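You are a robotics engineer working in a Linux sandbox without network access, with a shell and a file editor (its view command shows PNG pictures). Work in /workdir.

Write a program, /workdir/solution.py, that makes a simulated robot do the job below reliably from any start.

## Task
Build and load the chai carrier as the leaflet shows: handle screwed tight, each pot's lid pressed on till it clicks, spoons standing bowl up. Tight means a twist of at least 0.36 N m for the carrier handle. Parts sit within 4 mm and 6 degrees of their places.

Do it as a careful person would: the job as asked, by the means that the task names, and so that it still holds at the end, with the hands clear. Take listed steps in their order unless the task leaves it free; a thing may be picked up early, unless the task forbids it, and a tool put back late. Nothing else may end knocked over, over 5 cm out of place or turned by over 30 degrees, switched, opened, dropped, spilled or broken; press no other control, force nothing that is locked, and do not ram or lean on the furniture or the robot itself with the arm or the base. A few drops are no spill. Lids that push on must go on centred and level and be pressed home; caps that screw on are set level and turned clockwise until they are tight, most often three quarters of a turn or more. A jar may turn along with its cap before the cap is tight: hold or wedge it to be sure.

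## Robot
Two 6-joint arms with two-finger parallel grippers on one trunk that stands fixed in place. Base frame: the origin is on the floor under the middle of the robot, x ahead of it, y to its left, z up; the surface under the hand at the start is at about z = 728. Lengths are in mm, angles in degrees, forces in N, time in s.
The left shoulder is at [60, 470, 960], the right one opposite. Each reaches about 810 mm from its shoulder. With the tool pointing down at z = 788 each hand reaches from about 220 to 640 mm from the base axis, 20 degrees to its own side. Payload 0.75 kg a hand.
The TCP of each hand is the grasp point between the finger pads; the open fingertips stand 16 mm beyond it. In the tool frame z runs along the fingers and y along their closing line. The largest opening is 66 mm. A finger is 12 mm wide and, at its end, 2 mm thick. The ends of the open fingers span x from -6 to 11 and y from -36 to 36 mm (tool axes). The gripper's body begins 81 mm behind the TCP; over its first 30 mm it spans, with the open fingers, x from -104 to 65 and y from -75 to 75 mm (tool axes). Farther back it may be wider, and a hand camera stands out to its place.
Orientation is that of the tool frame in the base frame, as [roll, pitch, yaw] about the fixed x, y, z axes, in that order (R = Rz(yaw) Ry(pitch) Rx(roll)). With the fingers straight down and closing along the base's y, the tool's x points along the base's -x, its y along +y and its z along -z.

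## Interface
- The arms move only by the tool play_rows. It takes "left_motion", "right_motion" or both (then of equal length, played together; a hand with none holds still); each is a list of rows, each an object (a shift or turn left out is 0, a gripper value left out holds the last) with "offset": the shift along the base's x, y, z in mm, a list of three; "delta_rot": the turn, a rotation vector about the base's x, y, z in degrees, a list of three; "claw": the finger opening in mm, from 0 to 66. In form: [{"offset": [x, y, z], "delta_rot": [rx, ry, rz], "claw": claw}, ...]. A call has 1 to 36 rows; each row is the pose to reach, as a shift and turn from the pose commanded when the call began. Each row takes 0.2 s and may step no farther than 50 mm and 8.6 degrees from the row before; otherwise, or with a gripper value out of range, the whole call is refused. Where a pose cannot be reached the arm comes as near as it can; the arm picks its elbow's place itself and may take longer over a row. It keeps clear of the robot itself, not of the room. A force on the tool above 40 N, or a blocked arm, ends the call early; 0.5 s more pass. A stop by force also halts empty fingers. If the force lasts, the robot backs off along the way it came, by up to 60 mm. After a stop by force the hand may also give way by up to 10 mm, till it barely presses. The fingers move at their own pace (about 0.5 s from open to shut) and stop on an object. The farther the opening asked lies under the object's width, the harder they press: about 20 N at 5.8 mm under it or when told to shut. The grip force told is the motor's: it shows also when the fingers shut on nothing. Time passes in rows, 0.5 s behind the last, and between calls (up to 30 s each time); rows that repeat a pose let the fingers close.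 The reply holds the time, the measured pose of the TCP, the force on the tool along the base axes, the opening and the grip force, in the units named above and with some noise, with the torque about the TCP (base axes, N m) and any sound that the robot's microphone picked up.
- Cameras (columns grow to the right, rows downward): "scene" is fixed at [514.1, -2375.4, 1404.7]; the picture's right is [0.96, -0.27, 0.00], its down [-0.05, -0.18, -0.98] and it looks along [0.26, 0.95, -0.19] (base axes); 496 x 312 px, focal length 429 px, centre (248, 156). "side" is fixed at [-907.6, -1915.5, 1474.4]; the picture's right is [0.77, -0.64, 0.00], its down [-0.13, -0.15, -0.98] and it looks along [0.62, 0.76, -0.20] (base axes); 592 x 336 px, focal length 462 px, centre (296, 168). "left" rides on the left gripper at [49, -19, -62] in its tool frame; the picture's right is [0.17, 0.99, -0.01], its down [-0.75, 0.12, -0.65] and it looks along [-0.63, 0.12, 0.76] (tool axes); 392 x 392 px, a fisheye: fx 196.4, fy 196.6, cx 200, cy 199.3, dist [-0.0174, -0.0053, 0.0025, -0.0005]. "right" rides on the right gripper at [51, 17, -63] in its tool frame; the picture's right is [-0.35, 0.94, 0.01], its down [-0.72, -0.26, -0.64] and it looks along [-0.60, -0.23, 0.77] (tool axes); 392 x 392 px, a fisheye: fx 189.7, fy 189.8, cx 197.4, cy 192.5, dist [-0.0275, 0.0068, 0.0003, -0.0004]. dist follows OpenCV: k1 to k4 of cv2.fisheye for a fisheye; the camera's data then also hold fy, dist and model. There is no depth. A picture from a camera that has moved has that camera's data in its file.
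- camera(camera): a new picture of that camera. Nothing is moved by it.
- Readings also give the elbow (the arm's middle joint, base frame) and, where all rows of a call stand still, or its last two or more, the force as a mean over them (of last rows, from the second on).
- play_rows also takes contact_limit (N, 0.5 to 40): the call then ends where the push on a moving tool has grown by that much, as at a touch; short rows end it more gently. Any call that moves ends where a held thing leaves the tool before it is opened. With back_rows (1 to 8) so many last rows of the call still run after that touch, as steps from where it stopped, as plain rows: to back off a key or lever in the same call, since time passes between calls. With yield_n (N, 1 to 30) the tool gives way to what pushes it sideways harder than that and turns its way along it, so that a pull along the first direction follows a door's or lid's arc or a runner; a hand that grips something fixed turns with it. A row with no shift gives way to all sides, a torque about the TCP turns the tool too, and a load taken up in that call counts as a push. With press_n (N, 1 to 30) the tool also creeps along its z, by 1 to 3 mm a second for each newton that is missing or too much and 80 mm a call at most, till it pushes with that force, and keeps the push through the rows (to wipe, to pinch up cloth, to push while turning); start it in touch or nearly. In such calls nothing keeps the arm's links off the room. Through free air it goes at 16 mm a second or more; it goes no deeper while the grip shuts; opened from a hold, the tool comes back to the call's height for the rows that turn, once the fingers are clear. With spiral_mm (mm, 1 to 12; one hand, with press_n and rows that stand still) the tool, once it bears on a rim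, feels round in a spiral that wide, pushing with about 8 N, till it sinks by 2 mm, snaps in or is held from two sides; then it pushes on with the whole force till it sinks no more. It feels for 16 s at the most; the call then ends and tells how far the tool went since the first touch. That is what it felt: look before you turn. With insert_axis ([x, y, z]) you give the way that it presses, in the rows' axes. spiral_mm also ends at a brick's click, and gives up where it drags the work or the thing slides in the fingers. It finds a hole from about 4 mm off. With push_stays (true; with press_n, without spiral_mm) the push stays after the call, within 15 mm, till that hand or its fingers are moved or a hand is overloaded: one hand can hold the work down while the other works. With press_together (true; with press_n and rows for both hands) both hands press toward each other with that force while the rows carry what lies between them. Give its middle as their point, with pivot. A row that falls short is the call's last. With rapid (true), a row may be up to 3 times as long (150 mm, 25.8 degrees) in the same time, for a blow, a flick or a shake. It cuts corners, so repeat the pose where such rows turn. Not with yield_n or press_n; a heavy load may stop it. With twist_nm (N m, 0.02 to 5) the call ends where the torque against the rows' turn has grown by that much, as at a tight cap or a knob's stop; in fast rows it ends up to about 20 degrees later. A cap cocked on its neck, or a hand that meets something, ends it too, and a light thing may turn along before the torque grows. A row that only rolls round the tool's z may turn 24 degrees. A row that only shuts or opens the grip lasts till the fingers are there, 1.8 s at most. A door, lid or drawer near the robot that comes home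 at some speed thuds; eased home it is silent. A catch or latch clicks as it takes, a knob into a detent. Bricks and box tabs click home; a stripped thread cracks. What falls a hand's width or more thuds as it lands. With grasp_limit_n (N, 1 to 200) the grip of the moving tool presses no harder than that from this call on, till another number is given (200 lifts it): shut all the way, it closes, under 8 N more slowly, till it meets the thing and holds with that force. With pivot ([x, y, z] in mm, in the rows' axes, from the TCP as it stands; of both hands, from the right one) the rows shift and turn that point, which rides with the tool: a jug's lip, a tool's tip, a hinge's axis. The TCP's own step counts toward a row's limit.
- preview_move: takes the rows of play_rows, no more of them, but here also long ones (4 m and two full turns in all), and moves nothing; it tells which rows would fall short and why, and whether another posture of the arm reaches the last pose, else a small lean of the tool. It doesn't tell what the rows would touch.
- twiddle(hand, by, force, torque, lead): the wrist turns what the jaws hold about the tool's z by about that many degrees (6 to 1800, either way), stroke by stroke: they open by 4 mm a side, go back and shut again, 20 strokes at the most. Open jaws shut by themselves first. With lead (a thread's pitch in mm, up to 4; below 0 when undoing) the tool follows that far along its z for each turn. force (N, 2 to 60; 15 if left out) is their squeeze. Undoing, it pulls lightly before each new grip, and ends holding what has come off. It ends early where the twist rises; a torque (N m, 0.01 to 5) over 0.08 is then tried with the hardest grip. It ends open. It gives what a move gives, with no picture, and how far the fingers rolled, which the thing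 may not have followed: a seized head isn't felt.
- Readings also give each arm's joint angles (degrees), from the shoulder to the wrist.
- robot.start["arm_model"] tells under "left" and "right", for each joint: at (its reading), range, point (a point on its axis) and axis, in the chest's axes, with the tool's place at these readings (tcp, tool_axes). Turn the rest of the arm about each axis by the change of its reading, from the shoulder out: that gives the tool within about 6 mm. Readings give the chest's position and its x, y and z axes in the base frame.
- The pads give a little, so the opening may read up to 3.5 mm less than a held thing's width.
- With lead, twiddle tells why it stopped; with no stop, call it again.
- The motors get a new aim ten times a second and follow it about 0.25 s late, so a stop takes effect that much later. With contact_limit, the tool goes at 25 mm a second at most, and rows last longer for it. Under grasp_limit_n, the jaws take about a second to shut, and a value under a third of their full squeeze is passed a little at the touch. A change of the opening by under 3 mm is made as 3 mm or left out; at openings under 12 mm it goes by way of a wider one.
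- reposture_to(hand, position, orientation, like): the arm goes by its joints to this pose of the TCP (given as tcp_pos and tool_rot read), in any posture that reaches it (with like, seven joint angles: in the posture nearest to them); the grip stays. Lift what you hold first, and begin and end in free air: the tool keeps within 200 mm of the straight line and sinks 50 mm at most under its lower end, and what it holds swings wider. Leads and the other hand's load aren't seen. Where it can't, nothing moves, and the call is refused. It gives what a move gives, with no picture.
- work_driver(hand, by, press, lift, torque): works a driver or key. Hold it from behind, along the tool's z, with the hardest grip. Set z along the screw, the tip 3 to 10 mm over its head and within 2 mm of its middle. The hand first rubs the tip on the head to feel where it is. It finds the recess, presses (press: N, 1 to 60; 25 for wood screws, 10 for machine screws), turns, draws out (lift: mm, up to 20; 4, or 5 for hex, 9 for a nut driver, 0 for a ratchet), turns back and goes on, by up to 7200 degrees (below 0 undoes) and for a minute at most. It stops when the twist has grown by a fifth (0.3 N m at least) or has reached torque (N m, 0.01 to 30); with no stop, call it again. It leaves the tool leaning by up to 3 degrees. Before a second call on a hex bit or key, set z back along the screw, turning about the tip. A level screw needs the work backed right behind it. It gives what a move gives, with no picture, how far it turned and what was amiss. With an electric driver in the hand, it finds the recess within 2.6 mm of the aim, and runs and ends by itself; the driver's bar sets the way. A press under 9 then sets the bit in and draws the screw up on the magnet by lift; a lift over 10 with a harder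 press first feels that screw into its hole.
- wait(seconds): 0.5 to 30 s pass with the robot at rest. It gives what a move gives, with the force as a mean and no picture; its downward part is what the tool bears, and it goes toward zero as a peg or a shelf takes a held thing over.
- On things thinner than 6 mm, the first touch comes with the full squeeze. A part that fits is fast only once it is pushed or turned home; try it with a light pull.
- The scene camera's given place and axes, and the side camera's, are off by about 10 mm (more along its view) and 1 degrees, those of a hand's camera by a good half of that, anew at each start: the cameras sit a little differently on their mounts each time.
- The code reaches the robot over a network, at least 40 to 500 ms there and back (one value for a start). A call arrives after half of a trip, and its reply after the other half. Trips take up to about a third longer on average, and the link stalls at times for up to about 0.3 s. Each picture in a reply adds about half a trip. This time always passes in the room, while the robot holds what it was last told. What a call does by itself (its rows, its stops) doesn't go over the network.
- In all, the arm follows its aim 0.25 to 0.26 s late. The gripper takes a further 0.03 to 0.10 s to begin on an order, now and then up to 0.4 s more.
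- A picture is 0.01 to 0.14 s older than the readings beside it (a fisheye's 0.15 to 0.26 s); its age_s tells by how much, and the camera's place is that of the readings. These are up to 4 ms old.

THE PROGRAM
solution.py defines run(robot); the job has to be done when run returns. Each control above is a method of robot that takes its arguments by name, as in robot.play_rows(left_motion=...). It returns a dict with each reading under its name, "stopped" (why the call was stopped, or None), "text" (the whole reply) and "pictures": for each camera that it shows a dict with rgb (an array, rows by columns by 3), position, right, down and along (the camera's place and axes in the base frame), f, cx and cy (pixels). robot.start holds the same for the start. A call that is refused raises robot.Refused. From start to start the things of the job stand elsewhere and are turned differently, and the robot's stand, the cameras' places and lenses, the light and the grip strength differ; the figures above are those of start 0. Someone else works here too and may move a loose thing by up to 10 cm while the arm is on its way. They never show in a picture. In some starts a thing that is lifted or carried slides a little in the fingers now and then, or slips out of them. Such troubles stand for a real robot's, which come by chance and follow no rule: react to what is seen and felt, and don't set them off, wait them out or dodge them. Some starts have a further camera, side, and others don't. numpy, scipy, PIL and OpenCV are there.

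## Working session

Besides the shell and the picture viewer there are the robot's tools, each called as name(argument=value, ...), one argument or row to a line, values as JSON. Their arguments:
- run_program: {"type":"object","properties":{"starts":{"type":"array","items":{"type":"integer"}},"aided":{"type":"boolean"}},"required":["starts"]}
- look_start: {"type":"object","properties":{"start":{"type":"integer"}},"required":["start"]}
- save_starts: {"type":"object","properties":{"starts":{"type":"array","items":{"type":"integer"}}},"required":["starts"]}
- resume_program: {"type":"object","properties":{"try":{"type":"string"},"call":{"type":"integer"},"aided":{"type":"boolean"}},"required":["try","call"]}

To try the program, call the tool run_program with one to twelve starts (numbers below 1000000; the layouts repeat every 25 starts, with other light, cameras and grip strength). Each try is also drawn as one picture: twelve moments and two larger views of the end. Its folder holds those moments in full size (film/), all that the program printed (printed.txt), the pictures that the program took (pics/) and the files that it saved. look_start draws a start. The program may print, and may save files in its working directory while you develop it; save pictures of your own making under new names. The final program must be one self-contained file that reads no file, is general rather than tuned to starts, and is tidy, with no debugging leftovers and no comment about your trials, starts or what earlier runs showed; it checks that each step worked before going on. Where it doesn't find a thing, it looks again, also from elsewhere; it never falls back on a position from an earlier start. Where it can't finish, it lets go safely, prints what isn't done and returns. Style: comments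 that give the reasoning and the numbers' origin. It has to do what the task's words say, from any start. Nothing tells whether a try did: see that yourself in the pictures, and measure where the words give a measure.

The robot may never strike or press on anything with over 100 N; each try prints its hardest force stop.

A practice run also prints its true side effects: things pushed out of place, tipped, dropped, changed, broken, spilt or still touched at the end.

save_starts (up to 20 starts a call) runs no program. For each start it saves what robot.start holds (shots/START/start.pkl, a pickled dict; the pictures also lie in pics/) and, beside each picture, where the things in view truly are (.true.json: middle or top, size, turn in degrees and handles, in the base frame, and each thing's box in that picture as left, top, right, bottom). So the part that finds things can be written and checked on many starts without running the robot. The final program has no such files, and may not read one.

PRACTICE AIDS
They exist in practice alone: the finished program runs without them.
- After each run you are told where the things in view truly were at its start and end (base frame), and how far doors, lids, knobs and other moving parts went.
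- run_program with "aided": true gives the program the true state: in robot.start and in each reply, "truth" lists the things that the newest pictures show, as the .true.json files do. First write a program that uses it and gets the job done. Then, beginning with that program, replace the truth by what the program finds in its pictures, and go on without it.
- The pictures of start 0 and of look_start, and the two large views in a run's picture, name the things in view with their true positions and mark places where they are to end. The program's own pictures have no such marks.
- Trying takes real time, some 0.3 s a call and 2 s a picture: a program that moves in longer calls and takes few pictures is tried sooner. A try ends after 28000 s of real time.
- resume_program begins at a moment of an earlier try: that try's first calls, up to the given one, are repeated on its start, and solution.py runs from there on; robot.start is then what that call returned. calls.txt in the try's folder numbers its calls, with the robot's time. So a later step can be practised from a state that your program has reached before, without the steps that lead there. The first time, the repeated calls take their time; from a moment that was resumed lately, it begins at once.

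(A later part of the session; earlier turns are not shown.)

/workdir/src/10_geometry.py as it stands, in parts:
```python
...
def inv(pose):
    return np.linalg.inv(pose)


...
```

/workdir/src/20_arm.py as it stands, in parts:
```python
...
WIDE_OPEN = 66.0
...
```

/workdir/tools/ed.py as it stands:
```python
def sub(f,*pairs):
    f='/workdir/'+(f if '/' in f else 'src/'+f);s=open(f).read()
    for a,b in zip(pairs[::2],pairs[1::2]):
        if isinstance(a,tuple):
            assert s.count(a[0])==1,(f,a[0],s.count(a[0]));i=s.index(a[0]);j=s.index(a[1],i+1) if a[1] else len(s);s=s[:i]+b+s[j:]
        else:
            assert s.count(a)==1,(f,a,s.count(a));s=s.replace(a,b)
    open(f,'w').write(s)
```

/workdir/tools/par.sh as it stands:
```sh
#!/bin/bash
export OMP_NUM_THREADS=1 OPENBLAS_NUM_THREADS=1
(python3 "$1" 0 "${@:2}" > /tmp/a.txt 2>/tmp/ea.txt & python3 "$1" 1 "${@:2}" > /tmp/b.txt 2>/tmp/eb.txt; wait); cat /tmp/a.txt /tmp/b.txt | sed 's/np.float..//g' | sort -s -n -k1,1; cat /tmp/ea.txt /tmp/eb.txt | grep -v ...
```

```bash
cd /workdir; cat src/60_plan.py; cat src/70_skills.py
```

```text
# --------------------------------------------------------------------------------------
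# Choosing how to hold a thing, so that one grip serves both to take and to place it.
# --------------------------------------------------------------------------------------
class Grips:
    """Tool poses in a thing's axes, each with its cost, the width between the pads, and
    the opening to come with. `ends` are the same grips at the time of placing."""

    def __init__(self, *families):
        rows = []
        for point, azimuths, tilts, short, width, opening, cost, *rolled in families:
            azimuth, tilt, roll = combos(azimuths, tilts, (0, 180))
            # The pads' middle line lies 2.5 mm off the TCP.
            poses = aimed(point, azimuth, tilt, roll + sum(rolled)) @ shift([-2.5, 0, -short])
            rows.append((poses, cost + (tilt / 50)**2, 0 * tilt + width, 0 * tilt + opening))
        self.poses, self.costs, self.widths, self.openings = map(np.concatenate, zip(*rows))
        self.ends = self


TILTS, FINE_TILTS = np.arange(0, 71, 7), np.arange(0, 43, 2)
GRIPS = {  # where the fingers aim, azimuths, tilts, how far short the TCP stays, width, opening, cost
    # A glass at the limit of the reach is taken with the very tips.
    "glass": Grips((72 * Z, [0], TILTS, 0, 54, 66, 0), (76 * Z, [0], TILTS[7:], 12, 54, 66, 1.5),
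                   *[(79 * Z, [0], (56, 60, 64, 68), short, 52, 66, short / 5) for short in (19, 23, 27)]),
    "pot": Grips((60 * Z, [0], TILTS, 2, 49.5, 66, 0)),
    "lid": Grips((24.5 * Z, [0], TILTS, 6.5, 16, 34, 0)),
    "sleeve": Grips((26 * Z, [0], TILTS, 3, 22, 40, 0)),
    # A spoon is held by its stem: its rounded bowl would swivel between the pads. Steep
    # fingers have to pass the bowl's flat faces; slanting ones reach under it from any side.
    "spoon": Grips((77 * Z, [0], TILTS, 10, 6, 22, 0), (67 * Z, np.arange(15, 180, 15), TILTS[6:], 10, 6, 22, 0.3),
                   (67 * Z, [90], np.arange(42, 127, 7), 14, 6, 22, 1)),
    # The handle by its stem where it balances, by its bar from above, or, as it lies, across its bar.
    "handle": Grips(*[(z * Z, [90], np.arange(35, 127, 7), 10, 8, 26, cost) for z, cost in ((62, 0.2), (74, 0), (86, 0.1))],
                    (70 * Z, [70, 110], np.arange(42, 127, 14), 11.5, 8, 20, 0.8),
                    (92 * Z, [60, 68, 112, 120], np.arange(56, 99, 7), 11.5, 8, 20, 1.2),
                    (105 * Z, [90], np.arange(76, 127, 14), 10, 8, 26, 1),
                    (BAR_HEIGHT * Z, [0], TILTS[:4], 4, 18.5, 40, 0),
                    *[([x, 0, BAR_HEIGHT], np.arange(48, 133, 7), [90], 9, 17, 31, 1, 90) for x in (20, -20)]),
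    # The plate is held by a web between two holes near its middle; farther out it twists free.
    "plate": Grips(([50, 0, -1.5], [0, 180], FINE_TILTS, 6, 28, 50, 1.5),
                   ([0, 40, -1.5], [270], FINE_TILTS, 6, 48, 66, 0), ([0, 40, -1.5], [90], FINE_TILTS, 6, 48, 66, 1)),
    "rest": Grips(*[([89, y, 10], [90, 270], TILTS[:8], 9, 12, 34, abs(y) / 100) for y in (45, 24, -24, -45)]),
}
# A camera that looks straight along a pot cannot tell its lean, nor see a spoon's tip.
for _kind, _aside, _cost in (("pot", 33, 1.5), ("spoon", 33, 0.7)):
    GRIPS[_kind].costs += _cost * (norm(apply(GRIPS[_kind].poses, [[50, 0, -62]])[:, 0, :2]) < _aside)
# In a grip of under 31 N the plate sags about the closing line, till the fingers jam in its
# holes at a tilt of about 44 degrees. The nearer the grip is to that tilt, the better.
FIRM_GRIP = 31
SAGGING_GRIPS, _sagged = [Grips(([50, 0, -1.5], [180], tilts, 5, 28, 50, 2), ([0, 40, -1.5], [270], tilts, 5, 48, 66, 0))
                          for tilts in (FINE_TILTS, 44 + 0 * FINE_TILTS)]
SAGGING_GRIPS.ends = _sagged
SAGGING_GRIPS.costs += (lean(SAGGING_GRIPS.poses) - lean(_sagged.poses)) / 20
for _grips in (GRIPS["plate"], _sagged):  # a camera that skims the plate tells poorly how it hangs
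    _grips.costs += (50 / np.maximum(apply(_grips.poses, [[50, 0, -62]])[:, 0, 2], 20))**2
# Once it is on the base, the plate is only pulled or held still, so any web will do.
WEB_GRIPS = Grips(*[([x, 0, -1.5], [0, 180], TILTS[:8], 6, 28, 50, 0) for x in (50, 128, -50, -128)],
                  *[([0, y, -1.5], [90, 270], TILTS[:8], 6, 48, 66, 0) for y in (40, -40)],
                  *[(at, [0, 180], TILTS[:8], 6, 8.5, 30, 1.5) for at in box((50, 128, -50, -128), (70, -70), [-1.5])],
                  *[(at, [90, 270], TILTS[:8], 6, 8.5, 30, 2) for at in box((158, -158), (40, -40), [-1.5])])
# The turns about its own z under which a thing is the same to take, and the same once placed.
ANY_TURN, HALF_TURN = turn(2, np.arange(0, 360, 10)), turn(2, np.array([0, 180]))
ROUND = ("glass", "pot", "lid", "sleeve")
BACK = 48.0  # the hand comes and goes along its fingers from this far off
# How far a thing is lifted to come free, or lowered to go home: the depth of its seat and more.
STROKE = {"glass": 52, "pot": 52, "lid": 25, "sleeve": 66, "spoon": 48, "handle": 30, "plate": 36, "rest": 30}


def rate(room, arm, thing, grips, places, obstacles):
    """The cost of every grip (last axis) on a thing at each of several poses; infinite
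    where the hand cannot get there, or cannot come and go freely."""
    stroke = STROKE[thing.kind]
    reserve = 0 if arm.held is thing else 2.5  # a grip never comes out quite as planned
    poses = places[:, None] @ grips.poses
    stops = np.array([poses, poses @ shift(-BACK / 2 * Z), poses @ shift(-BACK * Z),
                      *[shift(stroke * part * Z) @ poses for part in (1 / 3, 2 / 3, 1)]])
    q, far = backward(arm.shoulder, stops)
    # Room to the limits for later corrections, roughly in millimetres at the fingers.
    spare = np.minimum(q - arm.zeros - JOINT_LOW, JOINT_HIGH + arm.zeros - q) * [4, 4, 2, 0.6, 0.6, 0.6]
    spare = np.minimum(spare.min(-1), WRIST_REACH - far).min(0)
    body = hand_pieces(arm)
    ok = (spare > reserve) & (np.abs(q - q[0]).max((0, -1)) < 35) & (clearance(grips.poses, body, thing.shape.spheres) > reserve)
    gap = np.full(ok.shape, -2.0)
    gap[ok] = clearance(stops[:, ok].reshape(-1, 4, 4), body, obstacles, room.table).reshape(len(stops), -1).min(0) - 4
    for opening in np.unique(grips.openings):
        some = (gap > -2) & (grips.openings == opening)
        closing = zip(finger_pieces(opening), finger_pieces(grips.widths[grips.openings == opening].min()))
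        fingers = clearance(stops[:, some].reshape(-1, 4, 4), list(map(np.vstack, closing)), obstacles, room.table)
        gap[some] = np.minimum(gap[some], fingers.reshape(len(stops), -1).min(0))
    cost = 1.5 * np.exp(-gap / 5) + np.exp(-np.abs(spare) / 8) + (q[0, ..., 3] / 110)**2 + (q[0, ..., 5] / 300)**2
    cost += 0.7 * np.exp(-np.abs(WRIST_REACH - far[0]) / 20)  # a stretched arm is less steady
    if thing.kind == "rest":  # held by one end, it comes down some millimetres off at the other
        around = clearance(places, thing.shape.pieces, obstacles)[:, None]
        cost += 3 * np.exp(-around / 5)
    for pose in room.failed:  # what has gone wrong once is tried another way
        cost += np.exp(-norm(origin(poses) - origin(pose)) / 60 - norm(norm(poses[..., :3, :3] - pose[:3, :3])) / 0.6)
    return np.where(gap > reserve - 2, cost, np.inf)


def free_spots(room, thing, obstacles, least_gap=10):
    """Poses in which a thing can be put down for a while, apart from everything else. Only
    the ground between the parts as first seen is known to be bare table."""
    if thing.stands_in_hole:  # it is just turned where it stands
        return thing.pose @ ANY_TURN[1:18:2]
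    pose, _, period = RESTS[thing.kind][0]
    pose = shift(-apply(pose, thing.shape.middle) * [1, 1, 0]) @ pose
    axes = shift(room.centre) @ turn(2, bearing(axis_of(room.one("base").pose, 0)))
    x, y, yaw = combos(range(-400, 480, 16), range(-96, 330, 16), np.arange(0, period or 1, period / 12 or 1))
    poses = axes @ shift(np.c_[x, y, 0 * x]) @ turn(2, yaw) @ pose
    beyond = (apply(poses, thing.shape.corners)[..., :2] @ room.ground[:, :2].T).max(1) + room.ground[:, 2]
    gap = np.minimum(clearance(poses, thing.shape.pieces, obstacles), 20 - beyond.max(1))
    spacing = np.clip(np.sqrt(np.sum(gap > least_gap)), 8, 40) * (2 if period == 360 else 1)  # a few hundred at most
    found = []
    while gap.max() > least_gap:
        best = gap.argmax()
        found.append(poses[best])
        gap[(yaw == yaw[best]) & (np.hypot(x - x[best], y - y[best]) < spacing)] = 0
    if thing.kind == "sleeve":  # small enough to stand between the holes of the ring plate
        found += list(room.one("plate").pose @ shift(box([0], (29, -29), [0])))
    return np.reshape(found, (-1, 4, 4))


class Plan:
    """The cheapest way for one of the arms to take a thing to one of the targets. Where no
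    single grip serves well, it leads to a spot where another grip or arm can take over.
    `later` are the obstacles at the time of placing, if they differ from those now."""
    EXTRA_MOVE = 2.5

    def __init__(self, room, thing, targets, arms=None, later=None, relay=False, grips=None):
        arms, grips = arms or room.arms, grips or GRIPS[thing.kind]
        # What is built in cannot be turned end for end.
        alike = HALF_TURN[:1] if thing.seat is not None else ANY_TURN if thing.kind in ROUND else HALF_TURN
        now = room.obstacles([thing])

        def costs(places, grips=grips, obstacles=now):  # by place, then by arm and grip
            rates = [rate(room, arm, thing, grips, places.reshape(-1, 4, 4), obstacles) + grips.costs / 2 for arm in arms]
            return np.hstack(rates).reshape(*places.shape[:-2], -1)

        self.thing = thing
        taking, placing = costs(thing.pose @ alike), costs(targets, grips.ends, now if later is None else later)
        self.cost, self.final = (taking.min(0) + placing.min(0)).min(), True
        if relay and self.cost > 2 * self.EXTRA_MOVE and taking.min() < np.inf:
            spots = free_spots(room, thing, now)[:, None] @ alike[::2 if thing.kind in ROUND else 1]
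            if len(spots):
                passing = np.array([costs(spot) for spot in spots])
                best = passing.min(1)
                onward = (best + placing.min(0)).min(1) + self.EXTRA_MOVE
                onward = np.minimum(onward, ((best[:, None] + best).min(2) + onward).min(1) + self.EXTRA_MOVE)
                total = (best + taking.min(0)).min(1) + onward
                if total.min() < self.cost:
                    self.cost, self.final = total.min(), False
                    targets, placing = spots[total.argmin()], passing[total.argmin()]
        choice = (taking.min(0) + placing.min(0)).argmin()
        side, i = divmod(choice, len(grips.poses))
        turned = alike[taking[:, choice].argmin()]
        self.grip, self.target = turned @ grips.poses[i], targets[placing[:, choice].argmin()] @ inv(turned)
        self.end_grip = turned @ grips.ends.poses[i]
        self.arm, self.width, self.opening = arms[side], grips.widths[i], grips.openings[i]


# --------------------------------------------------------------------------------------
# Taking and placing.
# --------------------------------------------------------------------------------------
# Between flat pads a thing can slide down, or swing about the closing line. A swing that is
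# tried may be off by half the step to the next; a spoon's thin tip needs the finest steps.
SLIPS = np.c_[tuple(combos((0, 6, 13), (0, 7, -7, 15, -15, 24, -24)))]
SPOON_SLIPS = np.c_[tuple(combos([0], np.arange(-21, 22, 1.5)))]


def pose_in_fingers(view, thing, guess):
    """The best Fit of a held thing. One view tells a lean poorly, and things seldom slip; so
    a slip counts only if clearly more of the outline fits with it, and less of it misses."""
    pads = view.tool @ shift([2.5, 0, 10 * (thing.kind not in ROUND)])
    slips, toll, slack, reaches = SLIPS, 4, (4, 0.8, 4, 1.5, 5, 1.5), (6, 4, 3, 2, 2)
    if thing.kind == "spoon":
        slips, toll, slack, reaches = SPOON_SLIPS, 10, (0.7, 0.7, 0.7, 0.7, 1, 10), (3, 2, 2)

    def fitted(slide, swing, slack, toll):
        start = shift(-slide * Z) @ pads @ turn(1, swing) @ inv(pads) @ guess
        fit = Fit(thing.shape.outline, start, [view], slack, reaches, about=pads)
        score = (fit.share - 0.55) * fit.count  # a right pose has a share of 0.8, a wrong one 0.3
        if thing.kind == "spoon":  # its stem has to show up to the tip, and not beyond
            clearly = stands_out(view, apply(fit.pose, np.outer([3, 6, 9, 12, -7, -10, -13], Z)))[0]
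            score += 30 * (clearly[:4].mean() - clearly[4:].min())
        return score - toll, fit

    fits = [fitted(0, 0, (2, 0.8, 2, 0.1, 0.1, 0.1) if thing.kind in ROUND else slack, 0)]
    fits += [fitted(slide, swing, slack, toll + 0.15 * (slide + abs(swing))) for slide, swing in slips]
    return max(fits, key=lambda pair: pair[0])[1]


def check_hold(room, arm):
    """Look how the thing sits in the fingers, and give the picture."""
    view, thing = arm.look(), arm.held
    record('prior', view.index, thing.name, view.tool @ arm.in_hand)  #DEV
    masked = copy.copy(view)
    if thing.kind == "spoon":  # a hole behind it looks like its tip
        for hole in [*apply(room.one("block").pose, BLOCK_HOLES + 30 * Z), *apply(room.one("plate").pose, SPOON_HOLES)]:
            masked.clear = masked.clear & 1 - view.cover(ring(hole, 4.5, 8)[:, :3], 1)
    fit = pose_in_fingers(masked, thing, view.tool @ arm.in_hand)
    note('hold', thing.name, fit.share, fit.count, untwist(inv(view.tool) @ fit.pose @ inv(arm.in_hand)), arm.width)  #DEV
    if fit.share > 0.4:
        arm.in_hand = inv(view.tool) @ fit.pose
    thing.pose = view.tool @ arm.in_hand
    record('hold', view.index, thing.name, thing.pose)  #DEV
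    return view


def look_closely(room, arm, thing):
    """Make sure that a thing is where it is thought to be, and measure it anew."""
    views, slack, about = [arm.look()], None, None
    if thing.stands_in_hole:  # the block shows its place better than the thin spoon does
        block = room.one("block")
        found = refit(block, views, room.resting())
        if found.merit > 1:
            for standing in [spoon for spoon in room.loose("spoon") if spoon.stands_in_hole] + [block]:
                standing.pose = found.pose @ inv(block.pose) @ standing.pose
        slack, about = (0.3, 0.3, 0.3, 1.2, 1.2, 8), apply(thing.pose, 20 * Z)
    found = refit(thing, views, room.resting(), slack, about)
    if found.merit < 1.4 and not thing.stands_in_hole:
        found = refit_widely(thing, views, room.resting())
    note('seen', thing.name, found.merit, untwist(shift(-thing.middle) @ found.pose @ inv(thing.pose) @ shift(thing.middle)))  #DEV
    record('seen', views[0].index, thing.name, found.pose)  #DEV
    if found.merit < 1:
        raise Trouble(f"the {thing.name} is not where it should be")
    thing.pose = found.pose


def get_ready(room, plan):
    room.in_work = plan.thing
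    if plan.cost == np.inf:
        raise Trouble(f"no hand can get at the {plan.thing.name}")
    if not plan.arm.partner.held:
        room.park(plan.arm.partner)
    plan.arm.grip(plan.opening)


def grasp(room, plan):
    """Go to a thing, look once more, and close the fingers on it."""
    thing, arm, grip = plan.thing, plan.arm, plan.grip
    note('PLAN', thing.name, arm.side, plan.final, plan.cost, 180 - lean(thing.pose @ grip), 180 - lean(plan.target @ grip), origin(grip), origin(plan.target))  #DEV
    get_ready(room, plan)
    room.travel(arm, arm.solve(thing.pose @ grip @ shift(-BACK * Z))[0])
    look_closely(room, arm, thing)
    goal = thing.pose @ grip
    arm.settle(goal @ shift(-36 * Z), within=1.5)
    arm.move(goal, step=8)
    arm.settle(goal, within=1.2, tries=2)
    note('at', untwist(inv(goal) @ arm.pose))  #DEV
    if norm(origin(arm.pose) - origin(goal)) > 7:
        raise Trouble(f"the fingers met something on their way to the {thing.name}")
    width = arm.grip(0)
    note('width', width, untwist(inv(goal) @ arm.pose))  #DEV
    if not max(plan.width - 5, 1.5) < width < plan.width + 4:
        raise Trouble(f"the fingers closed to {width} mm on the {thing.name}")
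    arm.held, arm.held_width, arm.in_hand, arm.taken_from = thing, width, inv(arm.pose) @ thing.pose, thing.pose
    arm.in_hand[1, 3] = inv(plan.grip)[1, 3]  # the fingers have centred it


def pushing(arm, force):
    """The change of the motors' aims that makes the hand push with a force."""
    slope = slopes_of(lambda q: origin(arm.true_pose(q)), arm.q)[1]
    return np.degrees(np.degrees(force @ slope) / 1000 / JOINT_STIFFNESS)


def enter(arm, rim):
    """Lower what is held through the pose at which it meets the rim of its seat. Where it
    lands on the rim, feel round in widening circles with a light push till it sinks. Not so
    with a spoon: its tip would stick, and it would only swing in the fingers."""
    radii = {"spoon": (), "lid": (1.2, 2.2, 3.2)}.get(arm.held.kind, (1.0, 1.8, 2.6, 3.5, 4.5))
    arm.settle(shift(3.5 * Z) @ rim, within=0.6)
    note('over', origin(arm.pose) - origin(rim))  #DEV
    arm.move(shift(-6.5 * Z) @ rim, step=2.5)
    for radius in (*radii, None):
        off = origin(arm.pose) - origin(rim)
        note('enter', radius, off, *feel(arm)[:1])  #DEV
        if off[2] < -3.8 or radius is None:
            break
        spots = np.vstack([radius * heading(np.arange(0, 361, 40) + 100 * radius), 0 * Z])
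        arm.follow(arm.solve(shift(spots + off[2] * Z) @ rim)[0], effort=pushing(arm, -4 * Z))
    if off[2] > 0:  # it met the rim early, so it hangs that much lower than was thought
        arm.in_hand = inv(arm.pose) @ shift(-(off[2] + 1) * Z) @ arm.pose @ arm.in_hand
    return off[2] < -3.8


def lower(arm, goal, beyond=3.0):
    """Go down till what is held rests, a little at a time so that nothing is forced. Gives
    how far above the goal the hand has stopped."""
    height = (origin(arm.pose) - origin(goal))[2]
    for aim in np.linspace(height, -beyond, int(abs(height) / 15) + 2)[1:]:
        arm.move(shift(aim * Z) @ goal, step=5)
        height = (origin(arm.pose) - origin(goal))[2]
        if height > aim + 6:
            break
    return height


def centre(arm, goal):
    """A glass has some 3 mm of play in its hole. Where the hand has strayed in setting it
    down, ease it up and set it down again, aiming off by as much."""
    aim = 0 * Z
    for _ in range(4):
        off = origin(arm.pose) - origin(goal)
        if norm(off[:2]) < 1:
            break
        aim = aim - 0.7 * off * [1, 1, 0]
        arm.move(shift(aim + (off[2] + 4) * Z) @ goal)
        arm.move(shift(aim + min(off[2] - 1.5, -1) * Z) @ goal, step=3)


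# A spoon is let go once its tip is 5 mm into the socket, since the hand has no room lower down.
SPOON_SEAT, SPOON_SLIDE = 6.0, 8.0
THREAD_START = PLATE_SEAT + 5  # the handle drops this far onto the stud before it has to be turned
# How far above its seat a part meets the rim of the hole, the stud, or the pot.
ENTRY = {"glass": PLATE_SEAT - TRAY_FLOOR, "pot": PLATE_SEAT - TRAY_FLOOR, "spoon": PLATE_SEAT - SPOON_SEAT - SPOON_SLIDE,
         "sleeve": STUD_TOP - TRAY_FLOOR, "handle": STUD_TOP - THREAD_START, "lid": 8}


def best_place(room, arm, targets, obstacles=None):
    """Which of the targets suits the way that the thing is held."""
    hold = copy.copy(GRIPS[arm.held.kind])
    hold.poses, hold.openings = inv(arm.in_hand)[None], np.array([min(arm.width + 12, WIDE_OPEN)])
    costs = rate(room, arm, arm.held, hold, targets, room.obstacles() if obstacles is None else obstacles)[:, 0]
    if costs.min(initial=np.inf) == np.inf:
        raise Trouble(f"the {arm.held.name} cannot be placed as it is held")
    return targets[costs.argmin()]


def hover(room, arm, seats):
    """Bring what is held over its seat, and look at both till nothing is left to correct.
    Gives the seat, turned as suits the hand."""
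    base, kind, seen = room.one("base"), arm.held.kind, False
    above = (ENTRY[kind] + (30 if kind == "spoon" else 14)) * Z  # its tip has to show clear of the hole
    aside = 0 * Z
    for _ in range(5):
        seat = inv(base.pose) @ best_place(room, arm, base.pose @ seats)
        seats = seats[axis_of(seats, 0) @ axis_of(seat, 0) > 0.8]
        room.travel(arm, arm.solve(base.pose @ shift(aside + above) @ seat @ inv(arm.in_hand))[0])
        view = check_hold(room, arm)
        seen |= locate_carrier(room, [view], origin(seat) + ENTRY[kind] * Z)
        record('carrier', view.index, room.top_of_carrier().name, room.top_of_carrier().pose)  #DEV
        left = untwist(inv(base.pose @ shift(above) @ seat) @ arm.held.pose)
        if seen and norm(left[:3]) < 8 and norm(left[3:]) < 5:
            return seat
        if aside.any() and not seen:
            raise Trouble("the carrier is not where it was")
        aside = 35 * Z * (not seen)  # from higher up it hides less of the carrier
    raise Trouble(f"the {arm.held.name} does not keep still in the fingers")


def release(arm):
    """Open a little and draw the fingers back, as far as the arm can."""
    if arm.held:
        arm.let_go()
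    arm.grip(arm.width + 12)
    for back in (BACK, BACK * 0.7, BACK * 0.4):
        path = arm.straight(arm.pose @ shift(-back * Z), step=10)
        if path:
            arm.follow(path)
            break


def pick(room, plan):
    grasp(room, plan)
    plan.arm.move(shift(STROKE[plan.thing.kind] * Z) @ plan.arm.pose, step=10)
    check_hold(room, plan.arm)


# Where the hand aims at each try at a hole: twice where it is seen, then round about that.
AIMS = [0 * Z, 0 * Z, *(2.0 * heading(np.array([0, 120, 240, 60, 180, 300])))]


def put_down(room, arm, target):
    """Set what is held on the table, or a spoon back into its block."""
    thing = arm.held
    depth = 30 * (thing.kind == "spoon" and lean(target) < 20)
    for aim in AIMS if depth else AIMS[:1]:
        room.travel(arm, arm.solve(shift((depth + 20) * Z) @ target @ inv(arm.in_hand))[0])
        check_hold(room, arm)
        goal = shift(aim) @ target @ inv(arm.in_hand)
        down = (not depth or enter(arm, shift(depth * Z) @ goal)) and lower(arm, goal) < 7
        note('put', origin(arm.pose) - origin(goal))  #DEV
        if down:
            release(arm)
            thing.pose = target
            return look_closely(room, arm, thing)
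        arm.move(shift(20 * Z) @ arm.pose, step=10)
    raise Trouble(f"something is in the way of the {thing.name}")


def fetch(room, thing, seats):
    """Take a part, by way of other spots if need be, in a grip that suits one of the seats.
    Gives the arm that holds it."""
    base = room.one("base")
    for _ in range(4):
        plan = Plan(room, thing, base.pose @ seats, relay=thing.kind != "plate")
        if plan.final:
            pick(room, plan)
            return plan.arm
        if thing.stands_in_hole:
            spin = inv(thing.pose) @ plan.target
            grasp(room, plan)
            plan.arm.move(thing.pose @ spin @ inv(plan.arm.in_hand))
            release(plan.arm)
        else:
            pick(room, plan)
            put_down(room, plan.arm, plan.target)
    raise Trouble(f"no grip on the {thing.name} leads to its place")


def choose(room, name, targets):
    """Of like parts that suit the targets about equally, one from the right: the glasses'
    holes that are left for later are hard to reach from there."""
    loose = room.loose(name)
    if not loose:
        raise Trouble(f"no loose {name} is to be seen")
    return loose[0] if len(loose) == 1 else min(
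        loose, key=lambda thing: min(Plan(room, thing, targets).cost, 9) + thing.middle[1] / 200)


def insert(room, name, spot):
    """Fetch a part and lower it into its seat at a spot of the carrier."""
    if any(thing.seat is not None and norm(origin(thing.seat) - spot) < 10 for thing in room.all(name)):
        return
    slide = SPOON_SLIDE * Z * (name == "spoon")
    seats = shift(spot + slide) @ ANY_TURN
    thing = choose(room, name, room.one("base").pose @ seats)
    arm = fetch(room, thing, seats)
    for aim in AIMS:
        seat = hover(room, arm, seats)
        goal = shift(aim) @ room.one("base").pose @ seat @ inv(arm.in_hand)
        rim = shift(ENTRY[thing.kind] * Z) @ goal
        arm.heard = ""
        home = enter(arm, rim)
        if home and thing.kind == "lid":
            press_on(arm)
        elif home:
            beyond = 0.5 if thing.kind == "spoon" else 3
            home = lower(arm, goal, beyond) < max(4, 0.2 * ENTRY[thing.kind])
        if home and thing.kind == "handle":  # beside the stud it sinks too, by tipping the plate
            home = locate_carrier(room, [arm.look()])
        if home and thing.kind in ("glass", "pot"):
            centre(arm, goal)
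        note('down', home, origin(arm.pose) - origin(goal), rel(thing.kind, spot))  #DEV
        if home:
            thing.seat = shift(-slide) @ seat
            release(arm)
            return inspect(room, thing, [arm.look()])
        arm.move(shift(14 * Z) @ rim, step=8)
    raise Trouble(f"the {thing.name} does not go into its place")


def press_on(arm):
    """Press a lid ever harder till it snaps home, which takes 25 N at most."""
    def snapped():
        return "snap" in arm.heard or "click" in arm.heard

    start = arm.pose
    for force in (5, 10, 14, 18, 22, 26, 30):
        note('press', force, origin(arm.pose) - origin(start), *feel(arm)[:2])  #DEV
        if snapped() or arm.reply[arm.side + "_wrist_force"][2] > 33:  # the robot stops at 40
            break
        arm.follow([arm.q], effort=pushing(arm, -force * Z))
    arm.guess_command()  # ease off outright: a hard push may have reset the command unannounced
    arm.fix_command()
    note('eased', origin(arm.pose) - origin(start), *feel(arm)[:2])  #DEV
    if not snapped():
        arm.move(shift(25 * Z) @ start, step=8)
        raise Trouble(f"the {arm.held.name} does not click home")


def spoon_shows(room, spoon, views):
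    """How clearly a spoon is seen to stand in its hole: about 1.2 if it does, 0.4 if not."""
    foot = origin(spoon.pose)
    others = [other for other in room.resting() if other is not spoon]
    return spoon_at(foot, views, others).merit * np.max(stems(views, patch(foot, 3), room.table))


def inspect(room, thing, views):
    """Make sure that a part which was felt to go home also sits in its seat, within the
    task's 4 mm and 6 degrees. One that is clearly seen out of it counts as loose again."""
    locate_carrier(room, views, origin(thing.seat))
    thing.pose = room.one("base").pose @ thing.seat
    seated = refit(thing, views, room.resting(), (0.5, 0.5, 0.5, 0.3, 0.3, 10), reaches=(3, 2))
    found = refit(thing, views, room.resting(), (5, 5, 5, 4, 4, 10))
    note('INSPECT', thing.name, seated.merit, found.merit, found.in_view, found.middle - thing.middle, lean(found.pose), rel(thing.kind, origin(thing.seat)))  #DEV
    record('seen', views[0].index, thing.name, found.pose)  #DEV
    astray = found.merit > max(1.4, 2 * seated.merit) and (norm(found.middle - thing.middle) > 4 or lean(found.pose) > 6)
    if thing.kind == "handle":  # it topples unless it is on the stud
        astray |= max(found.merit, seated.merit) < 0.8
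    elif thing.kind == "spoon":  # so does a spoon, but it is harder to see: if in doubt, look from elsewhere
        note('spoon shows', spoon_shows(room, thing, views))  #DEV
        astray = spoon_shows(room, thing, views) < 0.55 and spoon_shows(room, thing, look_round(room, thing.middle)) < 0.6
    if astray:
        thing.pose, thing.seat = found.pose, None
        raise Trouble(f"the {thing.name} does not sit in its place")
```

```bash
cd /workdir/tools; cat > x.py <<'E'
from ed import *
sub('70_skills.py', """    hold.poses, hold.openings = inv(arm.in_hand)[None], np.array([min(arm.width + 12, WIDE_OPEN)])
""", """    hold.poses, hold.widths = inv(arm.in_hand)[None], np.array([arm.width])
    hold.openings = np.minimum(hold.widths + 12, WIDE_OPEN)
""")
E
python3 x.py; cd ..; (export GRIP=33; time tools/par.sh tools/mock.py) > /tmp/mock.txt 2>&1 &
sleep 1; cd /workdir; cat src/55_survey.py src/45_find.py
```

```text
# --------------------------------------------------------------------------------------
# Keeping track of the things.
# --------------------------------------------------------------------------------------
# What the job needs, the easiest to tell first, since each rules out its spot for the rest.
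STOCK = {"plate": 1, "base": 1, "glass": 6, "block": 1, "green lid": 1, "white lid": 1,
         "green pot": 1, "white pot": 1, "handle": 1, "sleeve": 1, "spoon": 2}
CROSSWISE = np.arange(-135, -45, 1.2)  # the turns of what is laid out facing the robot
# Spots that each arm looks at on its side: ahead of the plate's rest and to the side of it,
# the least tilt of the hand, and how far it swings round from its straight way there.
SURVEY = [(170, 70, 25, 0), (300, 200, 25, -35), (350, 250, 30, 0), (320, 280, 25, 35), (300, 370, 20, 0),
          (150, 370, 10, 0), (160, 240, 15, 0), (10, 230, 5, 0), (0, 360, 5, 0)]


def survey(room, swing=0):
    """Pictures of the whole working area."""
    views = []
    for arm in room.arms[::-1]:
        for ahead, aside, tilt, more in SURVEY:
            views += room.look_at(arm, room.centre + [ahead, aside * arm.sign, 0], swing + more * arm.sign, tilt)
    return views


def map_clutter(room, views):
    """What has no part in the job: two leaflets at the back, and to the right two bowls,
    beyond which stands a tiffin frame some 230 mm tall."""
    def around(kind, xs, ys, count, yaws=None):
        grid = level_grid(xs, ys, CELL) + room.centre * [1, 1, 0]
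        return [Thing(kind, pose) for score, pose in
                guesses(kind, RESTS[kind][0], views, grid, room.table, count, yaws) if score > 0.15]

    bowls = around("bowl", (-50, 480), (-720, -340), 2)
    room.things += bowls + around("leaflet", (200, 620), (-400, 400), 1, CROSSWISE) \
        + around("leaflet", (180, 720), (-1000, -300), 1, CROSSWISE)
    for bowl in bowls:
        room.fixtures.append(spheres(bowl.middle + box((-60, 0, 60), [-130], (0, 60, 120, 180)), 45))


def whole_table(room):
    return level_grid((-200, 520), (-620, 500), CELL) + room.centre * [1, 1, 0]


def patch(spot, half):
    return level_grid((-half, half), (-half, half), CELL) + spot * [1, 1, 0]


def take_stock(room, views, grid, ways=1):
    """Search the views for whatever is missing. Gives the names that stay missing."""
    for name, count in room.wanted.items():
        lack = count - len(room.all(name))
        if lack and name == "spoon" and room.all("block"):
            room.things += standing_spoons(room.one("block"), views, room.table, room.resting(), lack)
            lack = (count - len(room.all(name))) * (ways > 1)
        if lack:
            room.things += search(name, views, grid, room.table, room.resting(), ways + (name == "handle"), lack,
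                                  CROSSWISE if name in ("plate", "base", "block", "rest") else None)
    return [name for name, count in room.wanted.items() if len(room.all(name)) < count]


def prepare(room):
    """Calibrate the arms and find the things, from other sides too if some are hidden."""
    room.things, room.fixtures = [], [DECK]
    room.things.append(Thing("plate", calibrate(room)))
    views = survey(room)
    map_clutter(room, views)
    for swing in (35, -35, None):
        missing = take_stock(room, views, whole_table(room))
        note('missing', missing, stock_errors(room))  #DEV
        if not missing or swing is None:
            break
        views += survey(room, swing)
    room.one("base")
    room.ground = ConvexHull(np.vstack([apply(thing.pose, thing.shape.corners)[:, :2]
                                        for thing in room.things if thing.name in STOCK])).equations
    room.floor = room.table


def level(pose, height):
    """The pose set level at a height."""
    return shift([*origin(pose)[:2], height]) @ turn(2, bearing(axis_of(pose, 0)))


def move_carrier(room, pose):
    room.one("base").pose = pose
    for thing in room.things:
        if thing.seat is not None:
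            thing.pose = pose @ thing.seat


def locate_carrier(room, views, spot=0 * Z):
    """Measure the carrier anew, by the ring plate once that is on. Whatever calibration has
    left over is taken up so that the given spot of the carrier comes out right."""
    base, part = room.one("base"), room.top_of_carrier()
    seat = np.eye(4) if part is base else part.seat
    best, screens = None, [thing for thing in room.things if thing is not part]
    for y, x, yaw in zip(*combos((0, -9, 9), (0, -9, 9), (0, -5, 5))):
        guess = level(base.pose, room.table) @ shift([x, y, 0]) @ turn(2, yaw)
        fit = Fit(part.shape.outline, guess @ seat, views, (8, 8, 2, 0.4, 0.4, 3), (8, 6, 4, 3, 2, 2),
                  screens, guess @ shift(spot))
        if best is None or fit.share > best.share + 0.05:
            best = fit
        if best.share > 0.62:
            break
    pose = best.pose @ inv(seat) @ shift(spot)
    note('carrier', best.share, best.count, untwist(inv(level(base.pose, room.table) @ shift(spot)) @ pose))  #DEV
    seen = best.share > 0.52 and best.count > 50
    if seen:
        move_carrier(room, level(pose, origin(pose)[2]) @ shift(-spot))
    return seen


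def find_carrier(room, arm=None):
    """Look at the carrier, and search round about if it has been moved."""
    base = room.one("base")
    views = look_round(room, base.middle, (0,), arm)
    if views and not locate_carrier(room, views):
        name, rise = ("base", 0) if room.top_of_carrier() is base else ("plate", PLATE_SEAT - PLATE_REST)
        views += look_round(room, base.middle, (-35, 35), arm)
        for found in search(name, views, patch(base.middle, 320), room.table + rise, [], yaws=CROSSWISE):
            move_carrier(room, level(found.pose, room.table))


def look_round(room, spot, swings=(-35, 0, 35), arm=None):
    spot = np.r_[spot[:2], room.table + 20]
    return [view for swing in swings for view in room.look_at(arm or room.nearest_arm(spot), spot, swing, 20)]


def look_again(room, everywhere):
    """After trouble: find anew the thing that was being handled, near its last spot or else
    anywhere, standing or lying. Till then the hands keep above all that may have moved."""
    def review(things, grid, least):
        merits = {}
        for thing in things:
            found = refit_widely(thing, views, room.resting())
            thing.pose, merits[thing] = found.pose, found.merit
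        room.things = [thing for thing in room.things if merits.get(thing, least) >= least]
        take_stock(room, views, grid, 2)
        for thing, merit in merits.items():  # a faint sight of it counts if there is no better
            if 1 < merit < least and len(room.all(thing.name)) < room.wanted[thing.name]:
                room.things.append(thing)

    thing, views = room.in_work, []
    loose = [other for other in room.resting() if other.name in room.wanted and other not in room.carrier()]
    room.floor = room.table + 110
    try:
        find_carrier(room)
        if thing in loose:
            views += look_round(room, thing.middle)
            review(room.all("block") + room.loose("spoon") if thing.kind == "spoon" else [thing],
                   patch(thing.middle, 130 + thing.shape.size), 1.4)
        if everywhere or any(len(room.all(name)) < count for name, count in room.wanted.items()):
            views += survey(room, 25 * (-1)**len(room.failed))
            review([other for other in loose if other in room.things], whole_table(room), 1)
        note('looked again', stock_errors(room))  #DEV
    finally:
        room.floor = room.table


# --------------------------------------------------------------------------------------
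# Finding things. Seen from anywhere, a level rim falls on the same spot of a plane at its
# own height; so the edges of all views are laid on that plane and searched for the rim.
# --------------------------------------------------------------------------------------
CELL = 2.0
# The ways a thing can rest: its pose on the table, the height of the rim or contour that is
# searched for, and the turn after which it looks the same. The first is the usual way.
ON_SIDE = turn(0, 90)
RESTS = {
    "plate": [(shift(height * Z), height, 180) for height in (PLATE_REST, PIN_TOP)],
    "base": [(np.eye(4), 10, 180)],
    "sleeve": [(np.eye(4), 34, 0), (shift(11 * Z) @ ON_SIDE, 11, 180)],
    "handle": [(shift(12.5 * Z) @ turn(0, 91.4), 11, 360), (shift(3 * Z), BAR_HEIGHT + 3, 180)],
    "glass": [(np.eye(4), 85, 0), (shift(21 * Z) @ turn(0, 85), 25, 360)],
    "pot": [(np.eye(4), 70, 0), (shift(25 * Z) @ ON_SIDE, 25, 360)],
    "lid": [(np.eye(4), 11, 0)],
    "spoon": [(shift(3 * Z) @ ON_SIDE, 3, 360)],
    "rest": [(np.eye(4), 16, 180)],
    "block": [(np.eye(4), 36, 360)],
    "bowl": [(np.eye(4), 51, 0)],
    "leaflet": [(LEANING, 2, 360)],
}
# How far a resting thing may be off: along x, y and z of the room, then about them.
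STANDING, LYING = (8, 8, 0.7, 0.1, 0.1, 8), (8, 8, 3, 3, 3, 8)


def laid_flat(views, grid, height):
    """The views' edge field and their darkness against the surroundings, on a level plane.
    Near and steep views count most."""
    total, weights = 0.0, 0.03
    for view in views:
        tone, clear = view.tone_at(grid + height * Z)
        way = view.eye - grid - height * Z
        weight = np.float32(clear * way[..., 2] / 200 * (200 / norm(way))**4)[..., None]
        stretch = np.maximum(1, norm(way)**1.5 / np.abs(way[..., 2])**0.5 / view.focal[0] / CELL)
        light = tone.max(2) * clear
        dark = blur(light, 9) / (blur(clear, 9) + 1e-3) - blur(light, 2) / (blur(clear, 2) + 1e-3)
        total, weights = total + np.dstack([edge_field(tone, clear, 0.7, 0.03 / stretch), dark]) * weight, weights + weight
    return total / weights


def match(field, outline):
    """How much of a level outline lies on edges along it, with its origin at each cell."""
    half = int(np.abs(outline[:, :2]).max() / CELL) + 4
    angle = 2 * np.radians(bearing(outline[:, 3:6]) + 90)
    span = np.arange(-half, half + 1)[:, None]
    rows, columns = (np.exp(-(span - outline[:, k] / CELL)**2) for k in (0, 1))
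    return sum(cv2.filter2D(field[..., k], -1, np.float32(rows * wave(angle) @ columns.T), borderType=cv2.BORDER_CONSTANT)
               for k, wave in enumerate((np.cos, np.sin))) / (np.pi * len(outline))


def peaks(score, count):
    """The cells of the highest local maxima."""
    found = map(tuple, np.argwhere((score == ndimage.maximum_filter(score, 15)) & (score > 0.05)))
    return sorted(found, key=lambda at: -score[at])[:count]


def guesses(kind, rest, views, grid, table, count, yaws=None):
    """The likeliest poses of a thing that rests in a given way, each with its score."""
    pose, height, period = rest
    shape, field = SHAPES[kind], laid_flat(views, grid, table + height)
    pose = shift(-apply(pose, shape.middle) * [1, 1, 0]) @ pose
    outline = placed(pose, shape.outline(apply(inv(pose), [1, 1, 1e4])))
    outline = outline[np.abs(outline[:, 2] - height) < 8]
    if yaws is None:
        yaws = np.arange(0, period + 0.1, 220 / norm(outline[:, :2]).max())  # steps of 4 mm
    best, turned = np.full(grid.shape[:2], -1.0), np.zeros(grid.shape[:2])
    for yaw in yaws:
        score = match(field, placed(turn(2, yaw), outline))
        turned, best = np.where(score > best, yaw, turned), np.maximum(score, best)
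    if kind == "sleeve":  # small and black: its darkness tells more than its rim
        best = best / 2 + ndimage.maximum_filter(laid_flat(views, grid, table + height / 2)[..., 2], 3)
    return [(best[at], shift(grid[at] + table * Z) @ turn(2, turned[at]) @ pose) for at in peaks(best, count)]


def best_views(thing, views, count=4):
    """The nearest views that have most of a thing in them."""
    points = thing.spheres()[:, :3]
    worth = [view.sees(points).mean()**2 / norm(view.eye - thing.middle) for view in views]
    return [views[i] for i in np.argsort(worth)[::-1][:count] if worth[i] > 0]


def colour_fits(thing, views):
    """Whether the thing has the colour of its name. Against the camera's mean tone, green
    parts have 0.2 more green than red and blue; the sleeve is 0.25 or more darker."""
    inner = [piece.mean(0) + 0.7 * (piece - piece.mean(0)) for piece in thing.shape.pieces]
    points = apply(thing.pose, np.vstack(inner))
    tones = [sample(v.tone, v.project(points))[v.sees(points)] - v.arm.grey for v in views]
    tone = np.median(np.vstack(tones + [np.zeros(3)]), 0)
    thing.tone = tone  #DEV
    green = tone @ [-0.5, 1, -0.5] > 0.12
    return {"green": green, "white": not green and tone.mean() > -0.2,
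            "sleeve": tone.mean() < -0.15 and not green}.get(thing.name.split()[0], True)


# The share of its outline that a thing shows at the least; wrong spots mostly show half that.
LEAST_SHARE = {"glass": 0.4, "pot": 0.36, "sleeve": 0.5, "handle": 0.45, "rest": 0.4}


def refit(thing, views, screens=(), slack=None, about=None, reaches=(6, 4, 3, 2)):
    """Move a copy of a thing onto the edges nearby. Its merit is over 1 if it is there."""
    found = copy.copy(thing)
    found.merit = found.in_view = 0
    views = best_views(thing, views)
    if views:
        usual = STANDING if lean(thing.pose) < 1 and thing.kind not in ("handle", "spoon") else LYING
        fit = Fit(thing.shape.outline, thing.pose, views, slack or usual, reaches,
                  [screen for screen in screens if screen is not thing],
                  shift(thing.middle if about is None else about))
        found.pose, found.in_view = fit.pose, fit.in_view
        if colour_fits(found, views):  # a glimpse of a small part proves little
            found.merit = fit.share * min(1, fit.in_view / 0.4) / LEAST_SHARE.get(thing.kind, 0.5)
    return found


def refit_widely(thing, views, screens):
    """The same from several starts, since a thin outline may catch on the wrong edge."""
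    starts = list(shift(4 * heading(np.arange(0, 360, 72))) @ thing.pose)
    screens = [screen for screen in screens if screen is not thing]
    return max((refit(Thing(thing.name, pose), views, screens) for pose in [thing.pose] + starts),
               key=lambda found: found.merit)


def search(name, views, grid, table, others, ways=1, count=1, yaws=None):
    """Up to `count` things of a name, in the first so many ways of resting, that are seen
    on the grid where none of the others stands."""
    def ranked(pairs):
        return sorted(pairs, key=lambda pair: -(pair[0] + 0.5) * pair[1].merit)

    kind, tried, found = name.split()[-1], [], []
    for rest in RESTS[kind][:ways]:
        for score, pose in guesses(kind, rest, views, grid, table, count + 6 + grid.size // 40000, yaws):
            thing = Thing(name, pose)
            if not any(other.takes_up(thing.middle, 4) for other in others):
                tried.append((score, refit(thing, views, others)))
    tried = ranked([(score, refit_widely(thing, views, others)) for score, thing in ranked(tried)[:count + 4]])
    record('search', name, [((s + .5) * t.merit, t) for s, t in tried])  #DEV
    for _, thing in tried:
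        if thing.merit > 1 and not any(other.takes_up(thing.middle, 15) for other in found):
            found.append(thing)
    return found[:count]


def stands_out(view, points):
    """How clearly a thin upright rod shows at each point, from 0 to 1, and if it is in view."""
    aside = 5 * unit(np.cross(view.eye - points, Z))
    (left, a), (middle, b), (right, c) = (view.tone_at(points + k * aside) for k in (-1, 0, 1))
    return np.tanh(np.minimum(norm(middle - left), norm(middle - right)) / 0.2), a * b * c


def stems(views, grid, table):
    """How clearly such a rod stands over each cell, above the spoons' block or the plate."""
    total, weights = 0.0, 0.3
    for view in views:
        for height in table + np.array([47, 58, 69, 80]):
            clearly, seen = stands_out(view, grid + height * Z)
            weight = seen * norm((view.eye - grid)[..., :2]) * 200 / norm(view.eye - grid - height * Z)**2
            total, weights = total + weight * clearly, weights + weight
    return total / weights


def spoon_at(foot, views, screens):
    """The spoon that stands on a spot, turned any way and leaning a little."""
    tries = [refit(Thing("spoon", shift(foot) @ turn(2, yaw)), views, screens,
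                   (1.5, 1.5, 0.7, 2.5, 2.5, 20), foot + 15 * Z, (4, 3, 2, 2)) for yaw in range(0, 180, 30)]
    return max(tries, key=lambda spoon: spoon.merit)


def standing_spoons(block, views, table, others, count):
    """Up to `count` spoons: in the block's holes, or else upright somewhere near it."""
    grid = level_grid((-130, 130), (-130, 130), CELL) + origin(block.pose) * [1, 1, 0]
    score = stems(views, grid, table)
    feet = [*apply(block.pose, BLOCK_HOLES)] + [grid[at] + (table + 6) * Z for at in peaks(score, 3)]
    found = []
    for i, foot in enumerate(feet):
        if not any(norm(foot - other) < 15 for other in feet[:i]) \
                and not any(other.takes_up(foot, 12) for other in others if other is not block):
            spoon = spoon_at(foot, views, others)
            rank = spoon.merit * score[norm((grid - foot)[..., :2]) < 5].max() + 0.1 * (i < 2)
            note('spoon', apply(inv(block.pose), foot), spoon.merit, rank)  #DEV
            found.append((rank, spoon))
    return [spoon for _, spoon in sorted(found, key=lambda pair: -pair[0]) if spoon.merit > 1][:count]
```

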